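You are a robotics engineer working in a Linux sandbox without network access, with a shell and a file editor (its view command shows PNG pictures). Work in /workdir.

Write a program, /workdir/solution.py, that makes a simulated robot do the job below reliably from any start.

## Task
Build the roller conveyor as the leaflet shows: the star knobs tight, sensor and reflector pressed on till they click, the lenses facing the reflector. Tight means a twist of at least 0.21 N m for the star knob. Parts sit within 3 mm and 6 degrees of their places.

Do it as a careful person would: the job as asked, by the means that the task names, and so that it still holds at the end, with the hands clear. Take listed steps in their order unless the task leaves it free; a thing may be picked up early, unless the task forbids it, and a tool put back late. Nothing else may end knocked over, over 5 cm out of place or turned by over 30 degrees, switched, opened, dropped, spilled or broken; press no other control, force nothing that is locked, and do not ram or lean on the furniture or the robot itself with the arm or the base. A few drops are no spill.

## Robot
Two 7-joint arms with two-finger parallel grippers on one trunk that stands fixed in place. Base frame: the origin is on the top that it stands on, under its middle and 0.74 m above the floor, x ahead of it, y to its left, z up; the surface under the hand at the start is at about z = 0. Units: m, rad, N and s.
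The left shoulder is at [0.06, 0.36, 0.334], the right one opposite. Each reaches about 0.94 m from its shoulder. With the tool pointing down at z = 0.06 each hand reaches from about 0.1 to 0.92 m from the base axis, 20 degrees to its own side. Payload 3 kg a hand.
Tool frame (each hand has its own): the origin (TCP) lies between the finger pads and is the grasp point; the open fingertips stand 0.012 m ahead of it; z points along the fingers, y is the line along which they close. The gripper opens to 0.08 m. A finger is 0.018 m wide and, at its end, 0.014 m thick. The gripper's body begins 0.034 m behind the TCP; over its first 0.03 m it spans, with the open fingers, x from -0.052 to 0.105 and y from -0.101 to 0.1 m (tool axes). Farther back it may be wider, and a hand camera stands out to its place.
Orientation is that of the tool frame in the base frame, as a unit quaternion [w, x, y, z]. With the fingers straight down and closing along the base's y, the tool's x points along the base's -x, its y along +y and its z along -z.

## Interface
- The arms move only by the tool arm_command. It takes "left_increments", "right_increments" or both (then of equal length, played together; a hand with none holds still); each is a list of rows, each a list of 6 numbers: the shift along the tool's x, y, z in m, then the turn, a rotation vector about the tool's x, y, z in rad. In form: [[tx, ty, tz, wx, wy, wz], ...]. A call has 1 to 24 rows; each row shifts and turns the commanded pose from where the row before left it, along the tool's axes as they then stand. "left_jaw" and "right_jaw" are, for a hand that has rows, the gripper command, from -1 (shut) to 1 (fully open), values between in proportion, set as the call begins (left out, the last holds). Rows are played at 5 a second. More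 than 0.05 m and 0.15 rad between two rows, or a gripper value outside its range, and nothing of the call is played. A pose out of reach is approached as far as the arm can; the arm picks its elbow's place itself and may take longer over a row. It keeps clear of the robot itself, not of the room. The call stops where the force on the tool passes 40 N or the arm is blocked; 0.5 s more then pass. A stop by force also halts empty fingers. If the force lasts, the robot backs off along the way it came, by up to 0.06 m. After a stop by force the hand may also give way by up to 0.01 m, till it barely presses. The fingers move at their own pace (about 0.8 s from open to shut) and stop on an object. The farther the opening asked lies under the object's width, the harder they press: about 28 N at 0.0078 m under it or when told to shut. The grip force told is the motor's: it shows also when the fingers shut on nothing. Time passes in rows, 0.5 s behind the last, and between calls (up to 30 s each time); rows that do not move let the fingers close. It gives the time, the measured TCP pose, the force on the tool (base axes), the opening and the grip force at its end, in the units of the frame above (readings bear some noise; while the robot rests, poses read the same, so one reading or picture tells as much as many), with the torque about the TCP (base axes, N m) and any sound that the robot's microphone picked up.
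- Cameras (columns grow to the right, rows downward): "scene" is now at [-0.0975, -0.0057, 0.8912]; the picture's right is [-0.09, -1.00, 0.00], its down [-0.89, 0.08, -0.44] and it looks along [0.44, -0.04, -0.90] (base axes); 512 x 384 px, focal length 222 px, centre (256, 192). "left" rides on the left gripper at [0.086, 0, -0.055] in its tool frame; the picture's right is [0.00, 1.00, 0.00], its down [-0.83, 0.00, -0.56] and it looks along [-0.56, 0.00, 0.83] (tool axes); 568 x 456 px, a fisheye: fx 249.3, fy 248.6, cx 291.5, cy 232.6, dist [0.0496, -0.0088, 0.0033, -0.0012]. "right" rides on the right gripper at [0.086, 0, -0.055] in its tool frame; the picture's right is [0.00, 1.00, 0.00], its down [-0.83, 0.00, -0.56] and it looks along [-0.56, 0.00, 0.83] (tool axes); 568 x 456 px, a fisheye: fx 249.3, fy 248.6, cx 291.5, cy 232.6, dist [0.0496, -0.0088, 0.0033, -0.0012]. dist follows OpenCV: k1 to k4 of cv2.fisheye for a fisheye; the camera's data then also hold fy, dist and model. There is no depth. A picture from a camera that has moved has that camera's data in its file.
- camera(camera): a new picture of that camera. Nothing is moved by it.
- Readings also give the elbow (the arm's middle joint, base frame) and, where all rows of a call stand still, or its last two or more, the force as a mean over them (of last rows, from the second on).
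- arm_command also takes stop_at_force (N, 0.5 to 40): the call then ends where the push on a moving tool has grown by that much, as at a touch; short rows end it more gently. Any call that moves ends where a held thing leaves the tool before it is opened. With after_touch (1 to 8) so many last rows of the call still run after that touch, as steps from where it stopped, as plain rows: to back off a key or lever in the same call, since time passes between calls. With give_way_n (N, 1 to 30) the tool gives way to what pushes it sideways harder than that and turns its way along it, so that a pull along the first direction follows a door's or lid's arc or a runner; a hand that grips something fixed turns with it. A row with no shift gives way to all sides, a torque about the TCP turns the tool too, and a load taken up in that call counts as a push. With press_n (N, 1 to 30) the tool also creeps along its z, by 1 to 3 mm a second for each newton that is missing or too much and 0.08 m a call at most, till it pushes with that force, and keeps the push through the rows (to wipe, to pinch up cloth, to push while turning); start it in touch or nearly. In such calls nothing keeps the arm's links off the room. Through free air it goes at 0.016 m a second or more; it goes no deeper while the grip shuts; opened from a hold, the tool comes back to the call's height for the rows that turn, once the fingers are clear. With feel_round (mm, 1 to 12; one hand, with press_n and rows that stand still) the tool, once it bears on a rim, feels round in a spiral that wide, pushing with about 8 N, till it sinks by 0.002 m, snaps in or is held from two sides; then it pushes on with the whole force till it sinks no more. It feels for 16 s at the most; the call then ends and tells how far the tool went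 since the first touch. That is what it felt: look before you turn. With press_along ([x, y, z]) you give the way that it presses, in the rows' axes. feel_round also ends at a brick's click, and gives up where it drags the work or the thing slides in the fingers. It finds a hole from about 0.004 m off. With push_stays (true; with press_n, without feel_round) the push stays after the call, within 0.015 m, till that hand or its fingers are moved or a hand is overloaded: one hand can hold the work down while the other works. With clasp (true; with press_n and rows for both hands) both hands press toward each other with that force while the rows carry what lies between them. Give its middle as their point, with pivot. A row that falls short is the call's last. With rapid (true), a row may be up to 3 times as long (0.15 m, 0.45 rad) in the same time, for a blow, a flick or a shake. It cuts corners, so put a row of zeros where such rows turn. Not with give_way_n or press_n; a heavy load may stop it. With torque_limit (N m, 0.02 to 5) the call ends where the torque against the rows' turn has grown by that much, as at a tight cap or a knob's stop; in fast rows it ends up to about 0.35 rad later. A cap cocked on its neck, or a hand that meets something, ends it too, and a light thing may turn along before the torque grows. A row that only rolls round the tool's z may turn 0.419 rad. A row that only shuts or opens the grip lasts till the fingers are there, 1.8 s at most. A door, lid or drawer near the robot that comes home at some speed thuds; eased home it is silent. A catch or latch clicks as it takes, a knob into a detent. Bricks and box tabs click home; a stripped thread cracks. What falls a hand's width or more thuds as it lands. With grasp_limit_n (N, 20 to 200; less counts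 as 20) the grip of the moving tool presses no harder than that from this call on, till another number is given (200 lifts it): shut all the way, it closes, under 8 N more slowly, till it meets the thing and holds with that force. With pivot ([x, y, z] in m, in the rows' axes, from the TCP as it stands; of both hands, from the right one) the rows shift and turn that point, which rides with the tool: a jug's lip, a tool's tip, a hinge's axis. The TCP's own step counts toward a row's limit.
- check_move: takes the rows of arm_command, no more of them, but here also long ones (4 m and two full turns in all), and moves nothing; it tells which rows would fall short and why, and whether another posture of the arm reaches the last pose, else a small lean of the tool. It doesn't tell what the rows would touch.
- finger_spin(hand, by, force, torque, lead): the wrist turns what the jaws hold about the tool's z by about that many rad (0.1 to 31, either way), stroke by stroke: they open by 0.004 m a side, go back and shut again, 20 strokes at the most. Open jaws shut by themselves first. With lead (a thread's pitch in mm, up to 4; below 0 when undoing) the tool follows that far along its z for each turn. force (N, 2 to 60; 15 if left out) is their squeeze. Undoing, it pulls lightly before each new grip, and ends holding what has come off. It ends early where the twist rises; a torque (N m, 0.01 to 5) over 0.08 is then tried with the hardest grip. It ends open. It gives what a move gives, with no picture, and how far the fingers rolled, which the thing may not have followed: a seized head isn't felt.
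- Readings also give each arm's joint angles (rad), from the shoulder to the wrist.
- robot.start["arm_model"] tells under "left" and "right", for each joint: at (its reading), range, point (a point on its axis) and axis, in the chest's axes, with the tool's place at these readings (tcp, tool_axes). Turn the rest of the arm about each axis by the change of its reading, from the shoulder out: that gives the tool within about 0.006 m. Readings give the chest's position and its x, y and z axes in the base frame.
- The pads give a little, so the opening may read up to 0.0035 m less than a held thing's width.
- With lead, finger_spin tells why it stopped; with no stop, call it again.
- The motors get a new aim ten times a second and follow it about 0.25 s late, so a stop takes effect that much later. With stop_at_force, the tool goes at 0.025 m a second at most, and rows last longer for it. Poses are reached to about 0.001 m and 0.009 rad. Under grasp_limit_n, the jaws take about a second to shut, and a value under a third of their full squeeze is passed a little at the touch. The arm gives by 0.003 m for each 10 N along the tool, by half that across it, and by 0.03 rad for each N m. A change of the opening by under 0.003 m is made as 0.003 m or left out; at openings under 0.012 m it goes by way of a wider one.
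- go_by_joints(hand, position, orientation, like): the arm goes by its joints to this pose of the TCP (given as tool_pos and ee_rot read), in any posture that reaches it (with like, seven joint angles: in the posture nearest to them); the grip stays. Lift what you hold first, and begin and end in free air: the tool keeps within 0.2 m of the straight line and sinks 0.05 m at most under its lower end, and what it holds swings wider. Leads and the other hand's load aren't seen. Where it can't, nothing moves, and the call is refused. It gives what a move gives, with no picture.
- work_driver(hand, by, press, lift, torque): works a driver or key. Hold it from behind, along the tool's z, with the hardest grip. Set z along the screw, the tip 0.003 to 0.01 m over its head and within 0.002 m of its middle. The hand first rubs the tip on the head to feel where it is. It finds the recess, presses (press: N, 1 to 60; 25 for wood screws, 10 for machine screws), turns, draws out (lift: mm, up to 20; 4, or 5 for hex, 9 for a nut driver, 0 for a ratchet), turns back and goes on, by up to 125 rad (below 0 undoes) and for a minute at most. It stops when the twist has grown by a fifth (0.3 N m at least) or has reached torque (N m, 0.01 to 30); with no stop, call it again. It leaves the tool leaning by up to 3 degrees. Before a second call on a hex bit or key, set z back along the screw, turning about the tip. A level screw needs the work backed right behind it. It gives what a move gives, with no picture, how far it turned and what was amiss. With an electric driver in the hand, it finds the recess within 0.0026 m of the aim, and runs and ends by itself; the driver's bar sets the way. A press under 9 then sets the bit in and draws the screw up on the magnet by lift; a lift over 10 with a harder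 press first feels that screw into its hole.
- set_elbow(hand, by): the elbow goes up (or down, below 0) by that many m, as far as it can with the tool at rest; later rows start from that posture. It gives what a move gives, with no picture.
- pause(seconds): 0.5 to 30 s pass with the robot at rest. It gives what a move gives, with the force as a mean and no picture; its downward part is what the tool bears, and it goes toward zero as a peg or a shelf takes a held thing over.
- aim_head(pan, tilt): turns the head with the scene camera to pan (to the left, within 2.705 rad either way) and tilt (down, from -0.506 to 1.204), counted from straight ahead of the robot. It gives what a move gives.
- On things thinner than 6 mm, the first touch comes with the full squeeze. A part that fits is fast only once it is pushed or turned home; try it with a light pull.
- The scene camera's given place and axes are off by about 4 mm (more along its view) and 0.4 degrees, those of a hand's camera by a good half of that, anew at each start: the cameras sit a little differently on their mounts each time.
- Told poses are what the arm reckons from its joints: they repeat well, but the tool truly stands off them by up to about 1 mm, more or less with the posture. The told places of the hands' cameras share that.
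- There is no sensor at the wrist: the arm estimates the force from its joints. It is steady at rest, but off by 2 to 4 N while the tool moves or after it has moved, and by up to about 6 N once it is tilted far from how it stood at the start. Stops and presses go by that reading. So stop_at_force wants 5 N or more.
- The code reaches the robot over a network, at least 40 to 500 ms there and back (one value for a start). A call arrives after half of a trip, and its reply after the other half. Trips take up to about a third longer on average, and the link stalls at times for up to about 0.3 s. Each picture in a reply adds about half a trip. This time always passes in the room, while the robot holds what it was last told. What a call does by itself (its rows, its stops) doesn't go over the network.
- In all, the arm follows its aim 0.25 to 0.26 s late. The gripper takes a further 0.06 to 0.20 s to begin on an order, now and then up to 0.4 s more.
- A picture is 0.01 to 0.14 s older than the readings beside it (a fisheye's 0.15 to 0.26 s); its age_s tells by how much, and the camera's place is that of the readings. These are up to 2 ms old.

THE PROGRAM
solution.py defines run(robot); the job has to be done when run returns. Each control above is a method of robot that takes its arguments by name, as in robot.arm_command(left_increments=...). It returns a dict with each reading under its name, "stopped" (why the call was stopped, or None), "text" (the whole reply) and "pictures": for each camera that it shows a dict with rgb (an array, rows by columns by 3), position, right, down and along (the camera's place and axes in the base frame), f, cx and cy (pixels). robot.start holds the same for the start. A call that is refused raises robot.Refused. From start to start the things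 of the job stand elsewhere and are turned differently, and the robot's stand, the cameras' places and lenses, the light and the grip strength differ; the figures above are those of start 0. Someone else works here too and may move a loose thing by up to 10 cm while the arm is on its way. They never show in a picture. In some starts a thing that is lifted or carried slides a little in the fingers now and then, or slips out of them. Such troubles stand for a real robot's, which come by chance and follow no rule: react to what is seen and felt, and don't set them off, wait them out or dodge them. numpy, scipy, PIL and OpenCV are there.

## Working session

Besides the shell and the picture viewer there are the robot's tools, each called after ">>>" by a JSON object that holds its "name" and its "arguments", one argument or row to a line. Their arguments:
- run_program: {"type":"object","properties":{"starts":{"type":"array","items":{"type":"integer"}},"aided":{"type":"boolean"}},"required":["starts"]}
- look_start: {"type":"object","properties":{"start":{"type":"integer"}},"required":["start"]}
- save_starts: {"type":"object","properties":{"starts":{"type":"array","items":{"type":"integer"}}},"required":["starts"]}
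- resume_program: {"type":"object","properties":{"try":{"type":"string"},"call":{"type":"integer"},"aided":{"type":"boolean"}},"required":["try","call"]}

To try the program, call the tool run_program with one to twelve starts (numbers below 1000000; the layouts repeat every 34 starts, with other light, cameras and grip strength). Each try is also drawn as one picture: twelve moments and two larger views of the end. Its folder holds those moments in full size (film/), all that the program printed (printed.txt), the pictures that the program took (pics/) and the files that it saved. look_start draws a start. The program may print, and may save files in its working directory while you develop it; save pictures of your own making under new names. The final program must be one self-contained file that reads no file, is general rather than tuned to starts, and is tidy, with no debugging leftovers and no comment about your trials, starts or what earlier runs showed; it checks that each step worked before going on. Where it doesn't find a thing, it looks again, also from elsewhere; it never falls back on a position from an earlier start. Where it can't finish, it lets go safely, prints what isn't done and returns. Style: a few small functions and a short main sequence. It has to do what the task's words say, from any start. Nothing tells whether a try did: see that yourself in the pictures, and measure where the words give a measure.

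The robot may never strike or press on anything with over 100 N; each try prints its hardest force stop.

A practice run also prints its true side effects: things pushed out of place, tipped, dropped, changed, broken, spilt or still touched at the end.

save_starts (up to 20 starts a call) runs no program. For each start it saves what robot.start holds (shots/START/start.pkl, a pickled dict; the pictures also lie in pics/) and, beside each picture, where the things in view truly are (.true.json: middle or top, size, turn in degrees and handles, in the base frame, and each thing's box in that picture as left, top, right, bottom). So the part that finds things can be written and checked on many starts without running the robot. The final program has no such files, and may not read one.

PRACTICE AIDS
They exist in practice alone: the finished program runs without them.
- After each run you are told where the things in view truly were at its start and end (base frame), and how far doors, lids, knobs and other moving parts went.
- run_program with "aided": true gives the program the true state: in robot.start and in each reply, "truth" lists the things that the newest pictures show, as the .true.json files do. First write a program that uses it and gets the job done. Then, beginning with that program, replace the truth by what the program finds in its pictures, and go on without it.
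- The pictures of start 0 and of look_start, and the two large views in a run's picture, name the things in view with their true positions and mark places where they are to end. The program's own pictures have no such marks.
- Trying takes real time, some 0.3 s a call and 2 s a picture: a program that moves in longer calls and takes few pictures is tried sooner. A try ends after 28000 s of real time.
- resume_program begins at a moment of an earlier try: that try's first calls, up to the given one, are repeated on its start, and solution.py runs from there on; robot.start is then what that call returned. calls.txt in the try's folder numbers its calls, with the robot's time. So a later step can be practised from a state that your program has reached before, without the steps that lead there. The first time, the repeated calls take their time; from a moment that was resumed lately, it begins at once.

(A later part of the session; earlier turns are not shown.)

>>> {"name": "run_program", "arguments": {
  "starts": [35,46,49,52,55],
  "aided": true
}}

```text
start 35: the program ran to its end; ended at 631 s after 377 calls; force stops 1, the hardest at 40 N; side effects: none; picture: runs/030_start35/film.png
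truly, at the start (base frame, m): drive roller middle [0.429, 0.39, 0.02], turned -81.0 degrees; steel roller middle [0.384, 0.383, 0.02], turned -81.0 degrees; steel roller middle [0.475, 0.397, 0.02], turned -81.0 degrees; steel roller middle [0.52, 0.405, 0.02], turned -81.0 degrees; steel roller middle [0.345, -0.266, 0.02], turned -96.0 degrees; steel roller middle [0.39, -0.27, 0.02], turned -96.0 degrees; steel roller middle [0.436, -0.275, 0.02], turned -96.0 degrees; side guide middle [0.198, 0.117, 0.008], turned -85.0 degrees; side guide middle [0.265, 0.042, 0.008], turned -91.0 degrees; end stop middle [0.12, -0.177, 0.023], turned -15.0 degrees; star knob middle [0.234, 0.355, 0.012], turned -80.0 degrees; star knob middle [0.212, -0.1, 0.012], turned -79.0 degrees; star knob middle [0.349, 0.266, 0.012], turned -100.0 degrees; star knob middle [0.224, -0.162, 0.012], turned -56.0 degrees; light sensor middle [0.192, -0.267, 0.018], turned -126.0 degrees; reflector middle [0.306, 0.388, 0.018], turned -80.0 degrees
truly, at the end (base frame, m): drive roller middle [0.429, 0.39, 0.02], turned -81.0 degrees; steel roller middle [0.384, 0.383, 0.02], turned -81.0 degrees; steel roller middle [0.475, 0.397, 0.02], turned -81.0 degrees; steel roller middle [0.52, 0.405, 0.02], turned -81.0 degrees; steel roller middle [0.345, -0.266, 0.02], turned -96.0 degrees; steel roller middle [0.39, -0.27, 0.02], turned -96.0 degrees; steel roller middle [0.436, -0.275, 0.02], turned -96.0 degrees; side guide middle [0.198, 0.117, 0.008], turned -85.0 degrees; side guide middle [0.265, 0.042, 0.008], turned -91.0 degrees; end stop middle [0.38, 0.51, 0.023], turned 91.0 degrees; star knob middle [0.234, 0.355, 0.012], turned -80.0 degrees; star knob middle [0.62, 0.3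, 0.012], turned 60.0 degrees; star knob middle [0.349, 0.266, 0.012], turned -100.0 degrees; star knob middle [0.62, 0.48, 0.012], turned -60.0 degrees; light sensor middle [0.527, -0.372, 0.018], turned -89.0 degrees; reflector middle [0.62, 0.39, 0.018], turned -90.0 degrees

start 46: the program ran to its end; ended at 567 s after 368 calls; force stops 0; side effects: none; picture: runs/030_start46/film.png
truly, at the start (base frame, m): drive roller middle [0.409, 0.238, 0.02], turned -76.0 degrees; steel roller middle [0.364, 0.226, 0.02], turned -76.0 degrees; steel roller middle [0.454, 0.249, 0.02], turned -76.0 degrees; steel roller middle [0.498, 0.261, 0.02], turned -76.0 degrees; steel roller middle [0.482, -0.39, 0.02], turned -98.0 degrees; steel roller middle [0.528, -0.396, 0.02], turned -98.0 degrees; steel roller middle [0.573, -0.403, 0.02], turned -98.0 degrees; side guide middle [0.177, -0.031, 0.008], turned -77.0 degrees; side guide middle [0.248, -0.028, 0.008], turned -90.0 degrees; end stop middle [0.21, -0.308, 0.023], turned -18.0 degrees; star knob middle [0.266, 0.254, 0.012], turned -106.0 degrees; star knob middle [0.305, -0.267, 0.012], turned -64.0 degrees; star knob middle [0.241, 0.173, 0.012], turned -118.0 degrees; star knob middle [0.314, -0.328, 0.012], turned -92.0 degrees; light sensor middle [0.398, -0.294, 0.018], turned -112.0 degrees; reflector middle [0.172, 0.207, 0.018], turned -124.0 degrees
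truly, at the end (base frame, m): drive roller middle [0.409, 0.238, 0.02], turned -76.0 degrees; steel roller middle [0.364, 0.226, 0.02], turned -76.0 degrees; steel roller middle [0.454, 0.249, 0.02], turned -76.0 degrees; steel roller middle [0.498, 0.261, 0.02], turned -76.0 degrees; steel roller middle [0.482, -0.39, 0.02], turned -98.0 degrees; steel roller middle [0.528, -0.396, 0.02], turned -98.0 degrees; steel roller middle [0.573, -0.403, 0.02], turned -98.0 degrees; side guide middle [0.177, -0.031, 0.008], turned -77.0 degrees; side guide middle [0.248, -0.028, 0.008], turned -90.0 degrees; end stop middle [0.41, 0.419, 0.023], turned 90.0 degrees; star knob middle [0.266, 0.254, 0.012], turned -106.0 degrees; star knob middle [0.305, -0.267, 0.012], turned -64.0 degrees; star knob middle [0.41, -0.36, 0.012], turned -180.0 degrees; star knob middle [0.314, -0.328, 0.012], turned -92.0 degrees; light sensor middle [0.381, -0.45, 0.018], turned -90.0 degrees; reflector middle [0.379, -0.51, 0.018], turned 90.0 degrees

start 49: the program ran to its end; ended at 735 s after 359 calls; force stops 0; side effects: none; picture: runs/030_start49/film.png
truly, at the start (base frame, m): drive roller middle [0.395, 0.332, 0.02], turned -90.0 degrees; steel roller middle [0.349, 0.332, 0.02], turned -90.0 degrees; steel roller middle [0.441, 0.332, 0.02], turned -90.0 degrees; steel roller middle [0.487, 0.333, 0.02], turned -90.0 degrees; steel roller middle [0.371, -0.297, 0.02], turned -68.0 degrees; steel roller middle [0.414, -0.28, 0.02], turned -68.0 degrees; steel roller middle [0.457, -0.263, 0.02], turned -68.0 degrees; side guide middle [0.164, 0.034, 0.008], turned -96.0 degrees; side guide middle [0.243, 0.053, 0.008], turned -98.0 degrees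; end stop middle [0.242, -0.228, 0.023], turned 0.0 degrees; star knob middle [0.229, 0.253, 0.012], turned -85.0 degrees; star knob middle [0.286, -0.172, 0.012], turned -84.0 degrees; star knob middle [0.285, 0.296, 0.012], turned -102.0 degrees; star knob middle [0.195, -0.23, 0.012], turned -80.0 degrees; light sensor middle [0.283, -0.343, 0.018], turned -86.0 degrees; reflector middle [0.297, 0.382, 0.018], turned -91.0 degrees
truly, at the end (base frame, m): drive roller middle [0.395, 0.332, 0.02], turned -90.0 degrees; steel roller middle [0.349, 0.332, 0.02], turned -90.0 degrees; steel roller middle [0.441, 0.332, 0.02], turned -90.0 degrees; steel roller middle [0.487, 0.333, 0.02], turned -90.0 degrees; steel roller middle [0.371, -0.297, 0.02], turned -68.0 degrees; steel roller middle [0.414, -0.28, 0.02], turned -68.0 degrees; steel roller middle [0.457, -0.263, 0.02], turned -68.0 degrees; side guide middle [0.164, 0.034, 0.008], turned -96.0 degrees; side guide middle [0.243, 0.053, 0.008], turned -98.0 degrees; end stop middle [0.411, 0.482, 0.023], turned 90.0 degrees; star knob middle [0.59, -0.329, 0.012], turned -120.0 degrees; star knob middle [0.592, 0.361, 0.012], turned -120.0 degrees; star knob middle [0.285, 0.296, 0.012], turned -102.0 degrees; star knob middle [0.195, -0.23, 0.012], turned -80.0 degrees; light sensor middle [0.501, -0.42, 0.018], turned -90.0 degrees; reflector middle [0.348, -0.062, 0.009], turned 1.0 degrees

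start 52: the program ran to its end; ended at 858 s after 458 calls; force stops 2, the hardest at 40 N; side effects: none; picture: runs/030_start52/film.png
truly, at the start (base frame, m): drive roller middle [0.455, 0.398, 0.02], turned -120.0 degrees; steel roller middle [0.415, 0.42, 0.02], turned -120.0 degrees; steel roller middle [0.495, 0.375, 0.02], turned -120.0 degrees; steel roller middle [0.535, 0.352, 0.02], turned -120.0 degrees; steel roller middle [0.437, -0.294, 0.02], turned -100.0 degrees; steel roller middle [0.483, -0.302, 0.02], turned -100.0 degrees; steel roller middle [0.528, -0.311, 0.02], turned -100.0 degrees; side guide middle [0.184, 0.11, 0.008], turned -82.0 degrees; side guide middle [0.257, 0.033, 0.008], turned -94.0 degrees; end stop middle [0.213, -0.269, 0.023], turned 8.0 degrees; star knob middle [0.286, 0.351, 0.012], turned -81.0 degrees; star knob middle [0.148, -0.084, 0.012], turned -116.0 degrees; star knob middle [0.286, 0.248, 0.012], turned -104.0 degrees; star knob middle [0.285, -0.263, 0.012], turned -105.0 degrees; light sensor middle [0.364, -0.353, 0.018], turned -70.0 degrees; reflector middle [0.239, 0.423, 0.018], turned -118.0 degrees
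truly, at the end (base frame, m): drive roller middle [0.455, 0.398, 0.02], turned -120.0 degrees; steel roller middle [0.415, 0.42, 0.02], turned -120.0 degrees; steel roller middle [0.495, 0.375, 0.02], turned -120.0 degrees; steel roller middle [0.535, 0.352, 0.02], turned -120.0 degrees; steel roller middle [0.437, -0.294, 0.02], turned -100.0 degrees; steel roller middle [0.483, -0.302, 0.02], turned -100.0 degrees; steel roller middle [0.528, -0.311, 0.02], turned -100.0 degrees; side guide middle [0.184, 0.11, 0.008], turned -82.0 degrees; side guide middle [0.257, 0.033, 0.008], turned -94.0 degrees; end stop middle [0.621, 0.51, 0.023], turned 90.0 degrees; star knob middle [0.286, 0.351, 0.012], turned -81.0 degrees; star knob middle [0.412, 0.27, 0.012], turned 120.0 degrees; star knob middle [0.286, 0.248, 0.012], turned -104.0 degrees; star knob middle [0.285, -0.263, 0.012], turned -105.0 degrees; light sensor middle [0.619, -0.3, 0.018], turned 90.0 degrees; reflector middle [0.35, 0.51, 0.018], turned -90.0 degrees

start 55: the program ran to its end; ended at 596 s after 348 calls; force stops 0; side effects: none; picture: runs/030_start55/film.png
truly, at the start (base frame, m): drive roller middle [0.421, 0.411, 0.02], turned -123.0 degrees; steel roller middle [0.383, 0.436, 0.02], turned -123.0 degrees; steel roller middle [0.46, 0.386, 0.02], turned -123.0 degrees; steel roller middle [0.498, 0.361, 0.02], turned -123.0 degrees; steel roller middle [0.374, -0.316, 0.02], turned -87.0 degrees; steel roller middle [0.42, -0.314, 0.02], turned -87.0 degrees; steel roller middle [0.466, -0.311, 0.02], turned -87.0 degrees; side guide middle [0.185, 0.089, 0.008], turned -93.0 degrees; side guide middle [0.261, 0.028, 0.008], turned -90.0 degrees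; end stop middle [0.097, -0.161, 0.023], turned 36.0 degrees; star knob middle [0.21, 0.292, 0.012], turned -117.0 degrees; star knob middle [0.267, -0.184, 0.012], turned -66.0 degrees; star knob middle [0.27, 0.216, 0.012], turned -95.0 degrees; star knob middle [0.362, -0.164, 0.012], turned -116.0 degrees; light sensor middle [0.175, -0.292, 0.018], turned -88.0 degrees; reflector middle [0.272, 0.297, 0.018], turned -98.0 degrees
truly, at the end (base frame, m): drive roller middle [0.421, 0.411, 0.02], turned -123.0 degrees; steel roller middle [0.383, 0.436, 0.02], turned -123.0 degrees; steel roller middle [0.46, 0.386, 0.02], turned -123.0 degrees; steel roller middle [0.498, 0.361, 0.02], turned -123.0 degrees; steel roller middle [0.374, -0.316, 0.02], turned -87.0 degrees; steel roller middle [0.42, -0.314, 0.02], turned -87.0 degrees; steel roller middle [0.466, -0.311, 0.02], turned -87.0 degrees; side guide middle [0.185, 0.089, 0.008], turned -93.0 degrees; side guide middle [0.261, 0.028, 0.008], turned -90.0 degrees; end stop middle [0.619, 0.45, 0.023], turned 0.0 degrees; star knob middle [0.21, 0.292, 0.012], turned -117.0 degrees; star knob middle [0.35, 0.509, 0.012], turned -150.0 degrees; light sensor middle [0.559, 0.51, 0.018], turned -90.0 degrees; reflector middle [0.575, -0.428, 0.01], turned -56.0 degrees; roller holder middle [0.44, 0.399, 0.011], turned -123.0 degrees
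```

```bash
cd /workdir; tail -n 40 /tmp/dry/a.txt | cut -c1-200; echo ----; tail -n 40 /tmp/dry/b.txt | cut -c1-200; ps aux | grep dry | head
```

```text
0 ok sim728s real100s calls361 push0 knob[ 330 -260] r yaw60 tilt[0 0] off[ 0. 17.] slide[  0 -20] room1.1 4s | knob[315 162] l yaw130 tilt[0 0] off[ 0. 14.] slide[0 0] room1.2 16s | reflector[176 260
2 ok sim702s real222s calls348 push0 setdown[ 410 -450] | knob[ 279 -240] l yaw11 tilt[0 0] off[ 0. 10.] slide[0 0] room9.5 22s | knob[321 257] l yaw-92 tilt[  5 -20] off[ 0. 14.] slide[ 0 10] room4.8
4 ok sim675s real117s calls336 push0 setdown[590 480] | knob[220 352] r yaw152 tilt[0 0] off[ 0. 10.] slide[0 0] room7.8 27s
6 ok sim684s real200s calls340 push0 guide[200 229] r yaw93 tilt[0 0] off[15. 14.] slide[0 0] room10.5 35s | knob[266 427] l yaw63 tilt[ 0 45] off[-3. 17.] slide[0 0] room7.7 41s | setdown[620 480] | 
8 ok sim655s real65s calls316 push0 reflector[287 433] l yaw27 tilt[ 0 45] off[ 3. 21.] slide[0 0] room24.0 7s
10 ok sim704s real110s calls339 push10 setdown[ 410 -450] | reflector[252 439] l yaw8 tilt[ 0 45] off[ 3. 21.] slide[0 0] room24.0 4s
12 ok sim658s real94s calls322 push0 reflector[171 207] r yaw-34 tilt[ 0 45] off[ 3. 21.] slide[0 0] room24.0 2s
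14 ok sim675s real93s calls328 push0 sensor[ 313 -290] r yaw-34 tilt[ 0 45] off[-3. 21.] slide[0 0] room24.0 3s
16 ok sim662s real67s calls315 push0 reflector[261 406] l yaw18 tilt[ 0 45] off[ 3. 21.] slide[0 0] room24.0 2s
18 ok sim668s real58s calls318 push0 reflector[240 423] l yaw-28 tilt[ 0 55] off[ 3. 20.] slide[0 0] room17.0 2s
20 ok sim692s real68s calls327 push10 reflector[259 362] l yaw17 tilt[ 0 45] off[ 3. 21.] slide[0 0] room24.0 2s
22 ok sim658s real66s calls321 push0 
24 ok sim673s real76s calls328 push0 knob[185 328] l yaw-6 tilt[ 0 55] off[ 2. 16.] slide[0 0] room6.5 17s | setdown[350 510] | sensor[ 233 -310] r yaw10 tilt[ 0 45] off[-3. 21.] slide[0 0] room20.4 1
26 ok sim553s real51s calls264 push0 !!star knob 4: no loose star knob is to be seen | !!Stopped: gave up on the star knob 4. Not done: star knob 4, light sensor,
----
1 ok sim715s real104s calls353 push0 knob[349 266] l yaw80 tilt[ 0 45] off[-3. 13.] slide[0 0] room5.9 18s | setdown[620 360] | sensor[ 192 -267] r yaw-36 tilt[-12  55] off[-3. 15.] slide[0 0] room8.9
3 ok sim700s real162s calls345 push0 knob[195 333] r yaw153 tilt[  0 -30] off[ 0. 10.] slide[0 0] room6.6 23s | setdown[ 410 -390]
5 ok sim697s real109s calls341 push0 sensor[ 281 -403] r yaw-14 tilt[ 0 45] off[-3. 21.] slide[0 0] room22.9 2s | stop[ 206 -314] r yaw96 tilt[ 0 65] off[54. 16.] slide[0 0] room6.7 6s | setdown[ 560 
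7 ok sim691s real139s calls341 push0 knob[367 149] l yaw-4 tilt[13 10] off[ 2. 19.] slide[0 0] room1.3 17s | setdown[590 420] | sensor[ 284 -310] r yaw-21 tilt[ 0 45] off[-3. 21.] slide[0 0] room24.0 
9 ok sim749s real100s calls363 push25 setdown[620 300] | sensor[ 279 -443] r yaw-36 tilt[ 0 45] off[-3. 21.] slide[0 0] room24.0 2s | reflector[188 271] r yaw-30 tilt[ 0 45] off[ 3. 21.] slide[0 0] ro
11 ok sim669s real120s calls327 push0 reflector[219 492] l yaw25 tilt[ 0 45] off[ 3. 21.] slide[0 0] room24.0 2s
13 ok sim694s real57s calls331 push15 reflector[250 409] l yaw-18 tilt[ 0 45] off[ 3. 21.] slide[0 0] room24.0 2s
15 ok sim683s real121s calls327 push0 sensor[ 283 -343] r yaw4 tilt[ 0 45] off[-3. 21.] slide[0 0] room19.8 5s
17 ok sim678s real91s calls331 push0 sensor[ 279 -422] r yaw-1 tilt[ 0 45] off[-3. 21.] slide[0 0] room24.0 2s | reflector[188 246] r yaw-34 tilt[ 0 45] off[ 3. 21.] slide[0 0] room24.0 3s
19 ok sim649s real72s calls312 push0 
21 ok sim699s real65s calls341 push0 sensor[ 175 -292] l yaw-178 tilt[  0 -38] off[-2. 16.] slide[0 0] room11.3  | setdown[200 -30]
23 ok sim692s real78s calls342 push0 setdown[620 360] | knob[336 259] l yaw-117 tilt[  0 -38] off[-2. 23.] slide[0 0] room4.6 17s | setdown[620 450]
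25 ok sim698s real89s calls343 push0 knob[170 291] r yaw131 tilt[  0 -38] off[ 1. 23.] slide[0 0] room6.4 19s | setdown[ 380 -480] | sensor[ 293 -301] r yaw-19 tilt[ 0 45] off[-3. 21.] slide[0 0] room
27 ok sim746s real80s calls364 push0 roller[513 295] l yaw84 tilt[0 0] off[0. 4.] slide[0 0] room2.0 0s | nochoice light sensor 1s | sensor[ 183 -384] r yaw-23 tilt[ 0 65] off[-4. 20.] slide[0 0] room
agent     8496  0.0  0.0   4320  2700 ?        S    21:10   0:00 grep dry
```

```bash
cd /workdir; cat /tmp/m.py; grep PRINT runs/030_*/log.txt | cut -c1-220; wc -l dev/src/*.py
```

```text
def small_truth(cell):
    tr = cell.state.get('truth')
    if isinstance(tr, dict): tr = tr.get('things', tr)
    return [(t['name'], np.round(np.array(t['centre']) * 1000), t['tilt']) for t in tr or [] if t['tilt'] > 5 and 'roller' not in t['name']]
def run(robot):
    cell = Cell(robot); survey(cell); n = 0
    for step in [STEPS[k] for k in (13, 9, 14, 10, 15, 13, 11, 14, 12, 15, 13, 9, 14, 10)]:
        log('STEP', step.name)
        try:
            things = cell.loose(step.kind)
            if not things: continue
            targets = step.targets(cell.frame.pose)
            arm = take(cell, things, targets)
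            carry(arm, rank_targets(arm, step.kind, arm.grip, targets, cell.obstacles(arm.held)), 0.06)
            set_down(cell, arm)
        except Trouble as trouble:
            log('PRINT', step.name, trouble)
            try: let_go(cell); look_again(cell, 0)
            except Trouble as trouble: log('PRINT', trouble)
runs/030_start35/log.txt:[ 495.7 #298] PRINT light sensor the right hand was held up: stopped in row 1 (right hand): the force on the tool passed its limit at 40 N (the readings are from after the stop); the commanded po
runs/030_start49/log.txt:[ 224.8 #110] PRINT reflector the left hand was held up: stopped (left hand): the held thing left the tool; the commanded pose is now the measured one
runs/030_start49/log.txt:[ 447.0 #221] PRINT reflector no hand gets at the reflector
runs/030_start49/log.txt:[ 649.4 #322] PRINT reflector no hand gets at the reflector
runs/030_start52/log.txt:[ 123.8 #87] PRINT light sensor there is no free spot for the light sensor
runs/030_start52/log.txt:[ 540.5 #298] PRINT reflector the left hand was held up: stopped in row 1 (left hand): the force on the tool passed its limit at 40 N (the readings are from after the stop); the commanded pose is
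runs/030_start55/log.txt:[ 349.7 #213] PRINT reflector the right hand was held up: stopped in row 14 (right hand): the held thing left the tool; the commanded pose is now the measured one
runs/030_start55/log.txt:[ 504.9 #303] PRINT reflector no hand gets at the reflector
  158 dev/src/1_geom.py
  190 dev/src/2_parts.py
  177 dev/src/3_vision.py
  335 dev/src/4_arm.py
  174 dev/src/5_cell.py
  327 dev/src/6_take.py
  197 dev/src/7_fit.py
   83 dev/src/8_main.py
 1641 total
```

```bash
cd /workdir; cat dev/src/1_geom.py dev/src/2_parts.py dev/src/3_vision.py
```

```text
"""Builds the roller conveyor of the leaflet: rollers, guides, star knobs, sensor, reflector, end stop.

Parts are found by colour and measured by fitting their edge models to the pictures. Grasps and arm
postures are planned against a box model of the table top. Each part is checked in the hand before it
is put in, and in its place afterwards. Poses are 4 x 4 matrices; lengths are in m unless marked mm.
"""
from contextlib import suppress
from dataclasses import dataclass
from functools import cached_property, lru_cache, partial
from heapq import heappop, heappush
from itertools import islice, product

import cv2
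import numpy as np
from numpy.linalg import inv, norm
from scipy.spatial.transform import Rotation

MM = 0.001
DEG = np.pi / 180
NOTHING = np.zeros((0, 4, 4))


class Trouble(Exception):
    """A step that did not work as planned."""


class NoWay(Trouble):
    """A move that was not begun, for want of a clear way."""


def ranked(options):
    """Yields options by their sums of costs, least first, as (sum, option).

    Each option comes with an iterator of its costs, none below 0, which is run only as far as needed.
    """
    queue = [(0.0, index, option, costs) for index, (option, costs) in enumerate(options)]
    while queue:
        total, index, option, costs = heappop(queue)
        cost = next(costs, None)
        if cost is None:
            yield total, option
        elif cost < np.inf:
            heappush(queue, (total + cost, index, option, costs))


def least(ranking):
    return next((total for total, _ in ranking), np.inf)


# ---------------------------------------------------------------- poses and boxes

def pose(position=(0, 0, 0), turn=(0, 0, 0)):
    result = np.eye(4)
    result[:3, :3] = cv2.Rodrigues(np.array(turn, float))[0]
    result[:3, 3] = position
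    return result


def shift(x=0.0, y=0.0, z=0.0):
    result = np.eye(4)
    result[:3, 3] = x, y, z
    return result


def turn(x=0.0, y=0.0, z=0.0):
    return pose(turn=(x, y, z))


def apply(transform, points):
    return np.asarray(points) @ transform[:3, :3].T + transform[:3, 3]


def difference(start, end):
    """The shift and the rotation vector that lead from one pose to another, in the first one's axes."""
    step = inv(start) @ end
    return np.concatenate([step[:3, 3], Rotation.from_matrix(step[:3, :3]).as_rotvec()])


def apart(first, second):
    return norm(first[:3, 3] - second[:3, 3])


def heading(of):
    return np.arctan2(of[1, 0], of[0, 0])


def raised(of, height):
    return shift(z=height) @ of


def at_height(of, z):
    return shift(z=z - of[2, 3]) @ of


def upright(of, z):
    return shift(*of[:2, 3], z) @ turn(z=heading(of))


def pointing_down(x, y, z, yaw=0.0):
    return shift(x, y, z) @ turn(z=yaw) @ turn(y=np.pi)


def line(waypoints, step, angle):
    """Poses along straight legs through the waypoints, at most a step and an angle apart."""
    result = [waypoints[0]]
    for start, end in zip(waypoints, waypoints[1:]):
        way = difference(start, end)
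        count = int(max(norm(way[:3]) / step, norm(way[3:]) / angle)) + 1
        result += [start @ pose(way[:3] * k / count, way[3:] * k / count) for k in range(1, count + 1)]
    return np.array(result)


def boxes(*spans):
    """Boxes given as (x0, x1, y0, y1, z0, z1) in mm, each as the matrix that maps the cube +-1 onto it."""
    limits = np.array(spans, float).reshape(-1, 3, 2) * MM
    return np.array([shift(*lim.mean(1)) @ np.diag([*abs(lim[:, 1] - lim[:, 0]) / 2, 1]) for lim in limits])


def unpack(solids):
    half = norm(solids[:, :3, :3], axis=1)
    return solids[:, :3, 3], solids[:, :3, :3] / half[:, None], half


def point_gaps(points, solids):
    """The distance of each point from the nearest box."""
    centre, axes, half = unpack(solids)
    local = points.reshape(-1, 3) @ axes - centre[:, None] @ axes
    outside = np.maximum(abs(local) - half[:, None], 0)
    return np.sqrt(np.einsum('mni,mni->mn', outside, outside).min(0)).reshape(points.shape[:-1])


def gap(first, second, far=0.03):
    """The least gap between two sets of boxes by separating axes: below 0 where they overlap, `far` at most."""
    first = first.reshape(-1, 4, 4)
    (centre_a, axes_a, half_a), (centre_b, axes_b, half_b) = unpack(first), unpack(second)
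    extent_a, extent_b = abs(first[:, :3, :3]).sum(2), abs(second[:, :3, :3]).sum(2)
    near = abs(centre_a[:, None] - centre_b) - extent_a[:, None] - extent_b < far
    i, j = np.nonzero(near.all(2))
    if not len(i):
        return far
    rows_a, rows_b = axes_a[i].transpose(0, 2, 1), axes_b[j].transpose(0, 2, 1)
    axes = np.concatenate([rows_a, rows_b, np.cross(rows_a[:, :, None], rows_b[:, None]).reshape(-1, 9, 3)], 1)
    axes /= np.maximum(norm(axes, axis=2, keepdims=True), 1e-9)
    spread = abs(axes @ first[i, :3, :3]).sum(2) + abs(axes @ second[j, :3, :3]).sum(2)
    gaps = abs(axes @ (centre_a[i] - centre_b[j])[..., None])[..., 0] - spread
    return min(far, np.where(spread > 1e-6, gaps, -np.inf).max(1).min())


def hidden(eye, points, solids):
    """Tells for each point whether a box lies between it and the eye."""
    inward = inv(solids)
    start = inward[:, :3, :3] @ eye + inward[:, :3, 3]
    way = (points - eye) @ inward[:, :3, :3].transpose(0, 2, 1) + 1e-12
    low, high = (-1 - start[:, None]) / way, (1 - start[:, None]) / way
    enter, leave = np.minimum(low, high).max(2), np.maximum(low, high).min(2)
    return ((enter < leave) & (enter < 1) & (leave > 0)).any(0)


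# ---------------------------------------------------------------- shapes of the parts (mm)

def prism(outline, low, high, step=3.0, smooth=False, rims=(True, True)):
    """Points on the edges of an upright prism, as rows: point, direction, both face normals, smoothness."""
    corners = np.c_[outline, np.zeros(len(outline))]
    sides = np.roll(corners, -1, 0) - corners
    up = np.array([0.0, 0.0, 1.0])
    normals = np.cross(sides, up) / norm(sides, axis=1)[:, None]
    rows = []

    def edge(start, way, first, second, soft):
        count = max(1, round(norm(way) / step))
        rows.extend([(start + way * (k + 0.5) / count) * MM, way / norm(way), first, second, [soft] * 3]
                    for k in range(count))

    for k, corner in enumerate(corners):
        if high > low:
            edge(corner + low * up, (high - low) * up, normals[k - 1], normals[k], smooth)
        for z, face, wanted in ((low, -up, rims[0]), (high, up, rims[1])):
            if wanted:
                edge(corner + z * up, sides[k], normals[k] if high > low else up, face, False)
    return np.array(rows)


def rectangle(x0, x1, y0, y1):
    return [(x0, y0), (x1, y0), (x1, y1), (x0, y1)]


def circle(radius, x=0.0, y=0.0, count=32):
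    angles = np.arange(count) * 2 * np.pi / count
    return np.c_[x + radius * np.cos(angles), y + radius * np.sin(angles)]


def star(grown=0.0):
    angles = np.arange(48) * np.pi / 24
    radius = grown + np.tile([15.6, 14.9, 13.0, 11.1, 10.3, 11.1, 13.0, 14.9], 6)
    return np.c_[radius * np.cos(angles), radius * np.sin(angles)]


def mark(outline, z, step=3.0):
    """The edges of a flat figure that faces up."""
    return prism(outline, z, z, step, rims=(False, True))


def rounded_block(x, y, z, radius, step):
    """The edges of a block with the half sides x, y and z, whose edges are rounded."""
    angles = (90 * np.arange(4)[:, None] + (10, 45, 80)).ravel() * DEG
    arcs, parts = np.c_[np.cos(angles), np.sin(angles)], []
    for k in range(3):
        inner = np.roll([x, y, z], -k) - radius
        edges = prism(np.sign(arcs) * inner[:2] + radius * arcs, -inner[2], inner[2], step, True, (False, False))
        edges.reshape(4, 3, -1, 5, 3)[:, 1, :, 4] = 0
        parts.append(np.roll(edges, k, axis=2))
    return np.concatenate(parts)


def moved(transform, edges):
    result = edges.copy()
    result[:, :4] = edges[:, :4] @ transform[:3, :3].T
    result[:, 0] += transform[:3, 3]
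    return result


def patch(colour, z, *outlines, weight=1.0, step=2.0):
    """A level area that shows a colour, or with a weight below 0 does not; an outline within another is a hole."""
    corners = np.concatenate(outlines, dtype=float)
    grid = np.mgrid[corners[:, 0].min() + 1:corners[:, 0].max():step,
                    corners[:, 1].min() + 1:corners[:, 1].max():step].reshape(2, -1).T
    within = [sum(cv2.pointPolygonTest(np.float32(outline), tuple(point), False) > 0 for outline in outlines) % 2 == 1
              for point in grid]
    return colour, weight, np.c_[grid[within], np.full(sum(within), z)] * MM


def oblong(colour, z, x, y, ground='table'):
    """The looks of a rectangle of one colour with the half sides x and y."""
    rim = rectangle(-x - 9, x + 9, -y - 9, y + 9), rectangle(-x - 3, x + 3, -y - 3, y + 3)
    return [patch(colour, z, rectangle(1 - x, x - 1, 1 - y, y - 1)), patch(colour, z, *rim, weight=-0.5),
            patch(ground, z, *rim, weight=0.2)]


@dataclass(eq=False)
class Kind:
    """What is known about a sort of thing. Its origin is its middle; fingers close on it along its y."""
    name: str
    edges: np.ndarray
    solids: np.ndarray
    looks: list
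    height: float  # of its origin over the table, where it is first looked for
    symmetry: int = 2  # how many times its outline repeats in a turn round z
    guesses: tuple = (0,)  # turns in degrees by which a first look may be mistaken
    fill: float = 1.0  # how much of its boxes' cross-section is solid
    width: float = 0.0  # between the fingers
    play: float = 0.006  # between it and each open finger
    offsets: tuple = (0,)  # where the fingers may take it, in mm from its middle toward the camera, best first
    heights: tuple = (0,)  # and in mm above its middle

    @property
    def half(self):
        return (abs(self.solids[:, :3, 3]) + abs(self.solids[:, :3, :3]).sum(2)).max(0)


RAIL_TOP = 0.06
RAIL_MIDDLE = 76
NOTCHES = [170 - 48 * k for k in range(7)]
STUDS = (146, -94)
PEG, SLOT = -146, -178
ALONG_X = turn(y=np.pi / 2)


def frame_kind():
    """The frame, with its origin at the height of the rails' tops; y runs along them toward the drive."""
    cuts = [(y, 4.15) for y in NOTCHES] + [(SLOT, 7.35)]
    outline = [(64.8, -196.3), (86.3, -196.3), (86.3, 196.3), (64.8, 196.3)]
    outline += [p for y, w in cuts for p in ((64.8, y + w), (74.8, y + w), (74.8, y - w), (64.8, y - w))]
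    rail = np.concatenate([
        mark(outline, 0, 5), prism(rectangle(64.8, 86.3, -196.3, 196.3), -38, 0, 12, rims=(True, False)),
        prism(rectangle(72, 80, PEG - 4, PEG + 4), 0, 11.2, 3, rims=(False, True)),
        *[prism(circle(3, RAIL_MIDDLE, y, 16), 16, 28, 3, True, (False, True)) for y in STUDS]])
    solids = np.concatenate([
        boxes((-102, -87, 146, 196, -34, -4), (-87, 87, 131, 161, -60, -38), (-87, 87, -161, -131, -60, -38)),
        *[boxes((s * 65, s * 87, -196.5, 196.5, -38, 0), (s * 72, s * 80, PEG - 4, PEG + 4, 0, 11),
                *[(s * 73, s * 79, y - 3, y + 3, 0, 28) for y in STUDS],
                *[(s * 87, s * 112, y - 15, y + 15, -60, -56) for y in (-146, 146)],
                *[(s * 95, s * 105, y - 5, y + 5, -56, -51) for y in (-146, 146)]) for s in (-1, 1)]])
    looks = [patch('metal', 0, *[rectangle(s * 67, s * 85, -195, 195) for s in (-1, 1)], step=4),
             patch('metal', -38, *[rectangle(-60, 60, y - 13, y + 13) for y in (-146, 146)], weight=0.5, step=4),
             patch('metal', 0, rectangle(-100, 100, -210, 210), rectangle(-90, 90, -200, 200), weight=-0.5, step=4),
             patch('metal', -38, rectangle(-40, 40, -125, 125), weight=-0.3, step=6)]
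    return Kind('frame', np.concatenate([rail, moved(np.diag([-1.0, 1, 1, 1]), rail)]), solids, looks, RAIL_TOP)


def leaflet_kind():
    """The leaning board of the leaflet, with its origin in the middle of its lower front edge."""
    lean, slope = turn(y=-60 * DEG), np.tan(30 * DEG)
    looks = [patch('table', -6, rectangle(-12, -3, -210, 210), weight=0.3, step=6)]
    for z in (5, 60, 120, 180):
        x = z * slope
        looks += [patch('paper', z, rectangle(x, x + 6, -208, 208), weight=0.15, step=6),
                  patch('paper', z, *[rectangle(x, x + 6, s * 192, s * 208) for s in (-1, 1)], weight=0.15, step=4),
                  patch('paper', z, *[rectangle(x, x + 6, s * 214, s * 230) for s in (-1, 1)], weight=-0.2, step=4)]
    solids = np.concatenate([lean @ boxes((0, 302, -211, 211, -10, 0)), boxes((70, 195, -211, 211, 0, 100))])
    return Kind('leaflet', moved(lean, mark(rectangle(0, 300, -210, 210), 0, 8)), solids, looks, 0.006, 1)


def rack_kind(slots):
    y = 23 * slots - 5
    walls = [rectangle(66, 81, -y, y), rectangle(-81, -66, -y, y)]
    edges = np.concatenate([prism(wall, -5, 11, 5) for wall in walls] + [prism(rectangle(-81, 81, -y, y), -11, -5, 5)])
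    looks = [patch('wood', 11, *walls, step=3), *oblong('wood', 11, 81, y)[1:],
             patch('table', 0, rectangle(-81, 81, -y, y), weight=-0.5, step=6)]
    solids = boxes((66, 81, -y, y, -11, 11), (-81, -66, -y, y, -11, 11), (-81, 81, -y, y, -11, -5))
    return Kind('rack', edges, solids, looks, 0.011)


def roller_kind(name, colour):
    end = np.concatenate([mark(circle(11.1, count=48), 62.7), mark(circle(3.15, count=16), 74),
                          prism(circle(3.95, count=16), 62.7, 73.2, 1.5, True, (True, False))])
    edges = np.concatenate([prism(circle(12.5), -61, 61, 4, True, (False, False)), end, moved(turn(x=np.pi), end)])
    solids = boxes(*[(-x, x, -y, y, -z, z) for x, y, z in ((61, 12.5, 7), (61, 7, 12.5), (61, 10.3, 10.3), (74, 3.3, 3.3))])
    return Kind(name, moved(ALONG_X, edges), solids,
                oblong(colour, 6, 62, 10, 'ground'), 0.02, fill=0.85, width=0.025, play=0.003,
                offsets=(0, 15, -15, 30, -30), heights=(4, 7))


def block_kind(name, colour, x, y, z, radius, *marks, **details):
    step = max(x / 30, 2)
    body = rounded_block(x, y, z, radius, step) if radius else prism(rectangle(-x, x, -y, y), -z, z, step)
    return Kind(name, np.concatenate([body, *marks]), boxes((-x, x, -y, y, -z, z)), oblong(colour, z, x, y), z * MM,
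                fill=0.9, width=2 * y * MM, **details)


FRAME, LEAFLET, RACKS = frame_kind(), leaflet_kind(), [rack_kind(4), rack_kind(3)]
DRIVE_ROLLER, STEEL_ROLLER = roller_kind('drive roller', 'black'), roller_kind('steel roller', 'steel')
GUIDE = block_kind('side guide', 'yellow', 152, 10, 8, 0, *[mark(circle(3.4, x, 0, 16), 8) for x in (-120, 120)],
                   play=0.0035, offsets=(15, 0, 30, -20, 50, 70, -45), heights=(10.5, 12.5, 14.5))
END_STOP = block_kind('end stop', 'red', 74, 7, 23, 1.6,
                      offsets=(0, 15, -15, 35, -35, 50, -50, 62, -62), heights=(14, 21))
SENSOR, REFLECTOR = (block_kind(name, colour, 9, 10, 18, radius, guesses=range(0, 180, 30), heights=(13, 18))
                     for name, colour, radius in (('light sensor', 'blue', 1.5), ('reflector', 'white', 1.1)))
KNOB = Kind('star knob',
            np.concatenate([prism(star(), 0, 11.5, 3, True), mark(circle(4.2, count=16), 11.5),
                            prism(circle(7.5, count=20), -11.5, 0, 3, True, (True, False))]),
            np.concatenate([*[turn(z=k * np.pi / 3) @ boxes((-15, 15, -3, 3, 0, 11.5)) for k in range(3)],
                            boxes((-9, 9, -9, 9, 0, 11.5), (-7.5, 7.5, -7.5, 7.5, -11.5, 0))]),
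            [patch('black', 11.5, star(-1), circle(5), weight=0.6), patch('metal', 11.5, star(-1), weight=0.4),
             patch('black', 11.5, circle(3.5), weight=-0.2), patch('black', 11.5, circle(24), star(3), weight=-0.5),
             patch('wood', 11.5, circle(24), star(3), weight=-0.5), patch('table', 11.5, circle(24), star(3), weight=0.3)],
            0.0115, 6, (0, 20, 40), 0.8, 0.028, 0.004, heights=(10, 14, 17, 19.5))


# ---------------------------------------------------------------- pictures

# Shades as (log red/green, log blue/green, log green) less those of the table top, and the colours they count for.
SHADES = {'table': (0, 0, 0), 'grey': (0.22, -0.05, -0.05), 'black': (0.22, -0.05, -0.9), 'white': (0.25, -0.06, 0.55),
          'wood': (0.42, -0.31, -0.3), 'yellow': (0.36, -1.0, 0.4), 'red': (0.95, -0.15, -0.3),
          'blue': (-0.05, 0.42, -0.2)}
BLENDS = {'metal': ('grey', 'white', 'black'), 'steel': ('grey', 'white'), 'paper': ('grey', 'white'),
          'ground': ('table', 'wood'), 'lens': ('red', 'wood', 'yellow')}


class View:
    """A picture, the pose of its camera, and boxes round the hand that carried the camera."""

    def __init__(self, picture, camera, hand=NOTHING):
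        self.lens, self.camera, self.hand = picture, camera, hand
        self.image = cv2.GaussianBlur(picture['rgb'].astype(np.float32), (0, 0), 0.6)

    @cached_property
    def shares(self):
        """For each shade, how likely each pixel is to be of it."""
        logs = np.log(cv2.GaussianBlur(self.image, (0, 0), 0.7) + 8)
        shades = np.dstack([logs[..., 0] - logs[..., 1], logs[..., 2] - logs[..., 1], logs[..., 1]])
        plain = shades[(abs(shades[..., 1]) < 0.15) & (shades[..., 2] > 3.6)]
        shades -= np.median(plain[plain[:, 0] < np.percentile(plain[:, 0], 8) + 0.09], axis=0)
        odds = np.array([np.exp(-norm((shades - np.float32(shade)) * np.float32([1, 1, 0.22]), axis=2) / 0.03)
                         for shade in SHADES.values()]) + 1e-30
        return dict(zip(SHADES, odds / odds.sum(0)))

    def colour(self, name, points):
        """How far rows of points in the room show a colour."""
        image = sum(self.shares[shade] for shade in BLENDS.get(name, [name]))
        return self.sample(self.pixels(apply(inv(self.camera), points)), image)

    def sharpness(self, points, blockers):
        """How well the camera sees each point: 0 where it is hidden or out of the picture."""
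        eye = self.camera[:3, 3]
        seen = self.inside(self.pixels(apply(inv(self.camera), points)))
        seen[seen] = ~hidden(eye, points[seen], np.concatenate([blockers, self.hand]))
        return seen * abs(eye[2] - points[:, 2]) / norm(eye - points, axis=1) ** 3

    def pixels(self, points):
        """Where points given in the camera's axes appear."""
        lens, radius = self.lens, np.hypot(points[..., 0], points[..., 1]) + 1e-12
        angle = np.arctan2(radius, points[..., 2])
        if 'dist' in lens:
            angle = np.minimum(angle, 1.5)
            bent = angle * np.polyval([*lens['dist'][::-1], 1], angle ** 2)
        else:
            bent = np.tan(np.minimum(angle, 1.5))
        scale = np.array([lens['f'], lens.get('fy', lens['f'])])
        return points[..., :2] * (bent / radius)[..., None] * scale + (lens['cx'], lens['cy'])

    def inside(self, pixels):
        height, width = self.image.shape[:2]
        within = (pixels > 4).all(-1) & (pixels < (width - 5, height - 5)).all(-1)
        return within & (norm(pixels - (self.lens['cx'], self.lens['cy']), axis=-1) < 280)

    def sample(self, pixels, image=None):
        pixels = pixels.astype(np.float32)
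        return cv2.remap(self.image if image is None else image, pixels[..., 0], pixels[..., 1], cv2.INTER_LINEAR)

    def visible(self, edges, place, blockers):
        """The edge points that the camera can see, for a model at a place in the camera's axes."""
        eye = inv(place)[:3, 3]
        sight = eye - edges[:, 0]
        facing = np.einsum('nkj,nj->nk', edges[:, 2:4], sight) > 0
        keep = np.where(edges[:, 4, 0] > 0, facing[:, 0] != facing[:, 1], facing.any(1))
        edges = edges[keep & self.inside(self.pixels(apply(place, edges[:, 0])))]
        points = apply(self.camera @ place, edges[:, 0])
        sight = self.camera[:3, 3] - points
        points += 3 * MM * sight / norm(sight, axis=1)[:, None]
        return edges[~hidden(self.camera[:3, 3], points, np.concatenate([blockers, self.hand]))]

    def nearest_edges(self, edges, place, reach):
        """For each model point the picture's edge beside it: its pixel, its normal and how clear it is."""
        pixels = self.pixels(apply(place, edges[:, 0]))
        along = self.pixels(apply(place, edges[:, 0] + 1e-4 * edges[:, 1])) - pixels
        along /= norm(along, axis=1)[:, None] + 1e-12
        across = along[:, ::-1] * (1, -1)
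        offsets = np.arange(-reach - 1, reach + 1.1, 0.5)
        profile = sum(self.sample((pixels + k * along)[:, None] + offsets[:, None] * across[:, None])
                      for k in (-1, 0, 1)) / 3
        slope = norm(profile[:, 2:] - profile[:, :-2], axis=2)
        before, middle, after = slope[:, :-2], slope[:, 1:-1], slope[:, 2:]
        peaks = np.where((middle >= before) & (middle >= after), middle, 0)
        best = np.arange(len(pixels)), np.argmax(np.sqrt(peaks) * np.exp(-(offsets[2:-2] / reach) ** 2), 1)
        bend = np.minimum(before[best] - 2 * middle[best] + after[best], -1e-6)
        found = offsets[2:-2][best[1]] + np.clip(0.25 * (before[best] - after[best]) / bend, -0.3, 0.3)
        return pixels + found[:, None] * across, across, np.clip((peaks[best] - 2) / 7, 0, 1)


def told_camera(picture):
    axes = np.array([picture['right'], picture['down'], picture['along']]).T
    return pose(picture['position'], Rotation.from_matrix(axes).as_rotvec())


def match(views, kind, places, spread, blockers, reaches):
    """Finds the parameters for which the model's edges fall on those of the pictures.

    places(parameters) gives the model's pose in each camera's axes, spread how far each parameter may be
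    from 0. Returns the parameters and the share of visible edge points that lie on a clear edge.
    """
    spread, values, share = np.array(spread, float), np.zeros(len(spread)), 0.0
    core = kind.solids @ np.diag([1, kind.fill, kind.fill, 1])

    def misses(scaled):
        return np.concatenate([((view.pixels(apply(place, points)) - targets) * normals).sum(1) for view, place,
                               (points, targets, normals, _) in zip(views, places(scaled * spread), found) if len(points)])

    for reach in reaches:
        found = []
        for view, place in zip(views, places(values * spread)):
            seen = view.visible(kind.edges, place, np.concatenate([blockers, view.camera @ place @ core]))
            found.append((seen[:, 0], *(view.nearest_edges(seen, place, reach) if len(seen) else ([], [], []))))
        clear = np.concatenate([entry[3] for entry in found])
        if len(clear) < 12:
            return values * spread, 0.0
        miss = misses(values)
        rates = np.array([(misses(values + 1e-3 * unit) - miss) / 1e-3 for unit in np.eye(len(values))]).T
        for scale in np.geomspace(reach / 2, max(reach / 6, 0.35), 4):
            weights = 2 * clear / (1 + (miss / scale) ** 2)
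            step = -np.linalg.solve(rates.T @ (rates * weights[:, None]) + np.eye(len(values)),
                                    rates.T @ (weights * miss) + values)
            values, miss = values + step, miss + rates @ step
        share = np.mean(clear * np.exp(-(miss / 0.9) ** 2))
    return values * spread, share


def fit(views, kind, starts, spread, blockers, reaches=(5, 4, 3, 2, 1.5)):
    """The best pose of a thing near some starting poses, the first preferred, and the share of edges that agree.

    spread is the doubt along and round the thing's own axes, in mm and degrees.
    """
    cameras, results = [inv(view.camera) for view in views], []
    for start in starts:
        values, share = match(views, kind, lambda v: [camera @ start @ pose(v[:3], v[3:]) for camera in cameras],
                              np.array(spread) * ([MM] * 3 + [DEG] * 3), blockers, reaches)
        results.append((start @ pose(values[:3], values[3:]), share))
    return max(results, key=lambda result: result[1] + 0.02 * (result is results[0]))


def beside(place, across=(0,)):
    """Starting poses for a fit, so that it does not take one edge of a part for the next."""
    return [place @ shift(x * MM, y * MM) for x, y in product((0, -2, 2), across)]


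def sweep(views, kind, area, blockers, count, yaws=None):
    """The poses in an area (x0, x1, y0, y1) at which the pictures, laid onto the table, best match a kind's looks."""
    margin = max(norm(points[:, :2], axis=1).max() for *_, points in kind.looks)
    cell = max(2 * MM, margin / 45)
    rim = int(margin / cell) + 2
    grid = np.mgrid[area[0] - rim * cell:area[1] + rim * cell:cell, area[2] - rim * cell:area[3] + rim * cell:cell]
    layers = {}
    for colour, z in {(colour, points[0, 2]) for colour, _, points in kind.looks}:
        plane = np.dstack([*grid, np.full(grid.shape[1:], kind.height + z)])
        rough = plane[::5, ::5]
        weights = [cv2.resize(view.sharpness(rough.reshape(-1, 3), blockers).reshape(rough.shape[:2]), None, fx=5, fy=5)
                   [:grid.shape[1], :grid.shape[2]] for view in views]
        shown = sum(weight * view.colour(colour, plane) for view, weight in zip(views, weights))
        layers[colour, z] = np.float32((shown + 0.003) / (sum(weights) + 0.01))
    if yaws is None:
        yaws = np.arange(0, 2 * np.pi / kind.symmetry, min(0.26, 7 * MM / margin))
    best, best_yaw = np.full(grid.shape[1:], -np.inf), np.zeros(grid.shape[1:])
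    for yaw in yaws:
        score = 0
        for colour, weight, points in kind.looks:
            kernel = np.zeros((2 * rim + 1,) * 2, np.float32)
            np.add.at(kernel, tuple(np.round(apply(turn(z=yaw), points)[:, :2].T / cell).astype(int) + rim), 1)
            score = score + cv2.filter2D(layers[colour, points[0, 2]], -1, kernel * weight / len(points))
        best_yaw[score > best] = yaw
        best = np.maximum(best, score)
    best[:rim] = best[-rim:] = best[:, :rim] = best[:, -rim:] = -1
    peaks = (best == cv2.dilate(best, np.ones((13, 13)))) & (best > 0)
    found = sorted(zip(*np.nonzero(peaks)), key=lambda at: -best[at])[:count]
    return [(shift(*grid[:, i, j], kind.height) @ turn(z=best_yaw[i, j]), best[i, j]) for i, j in found]
```

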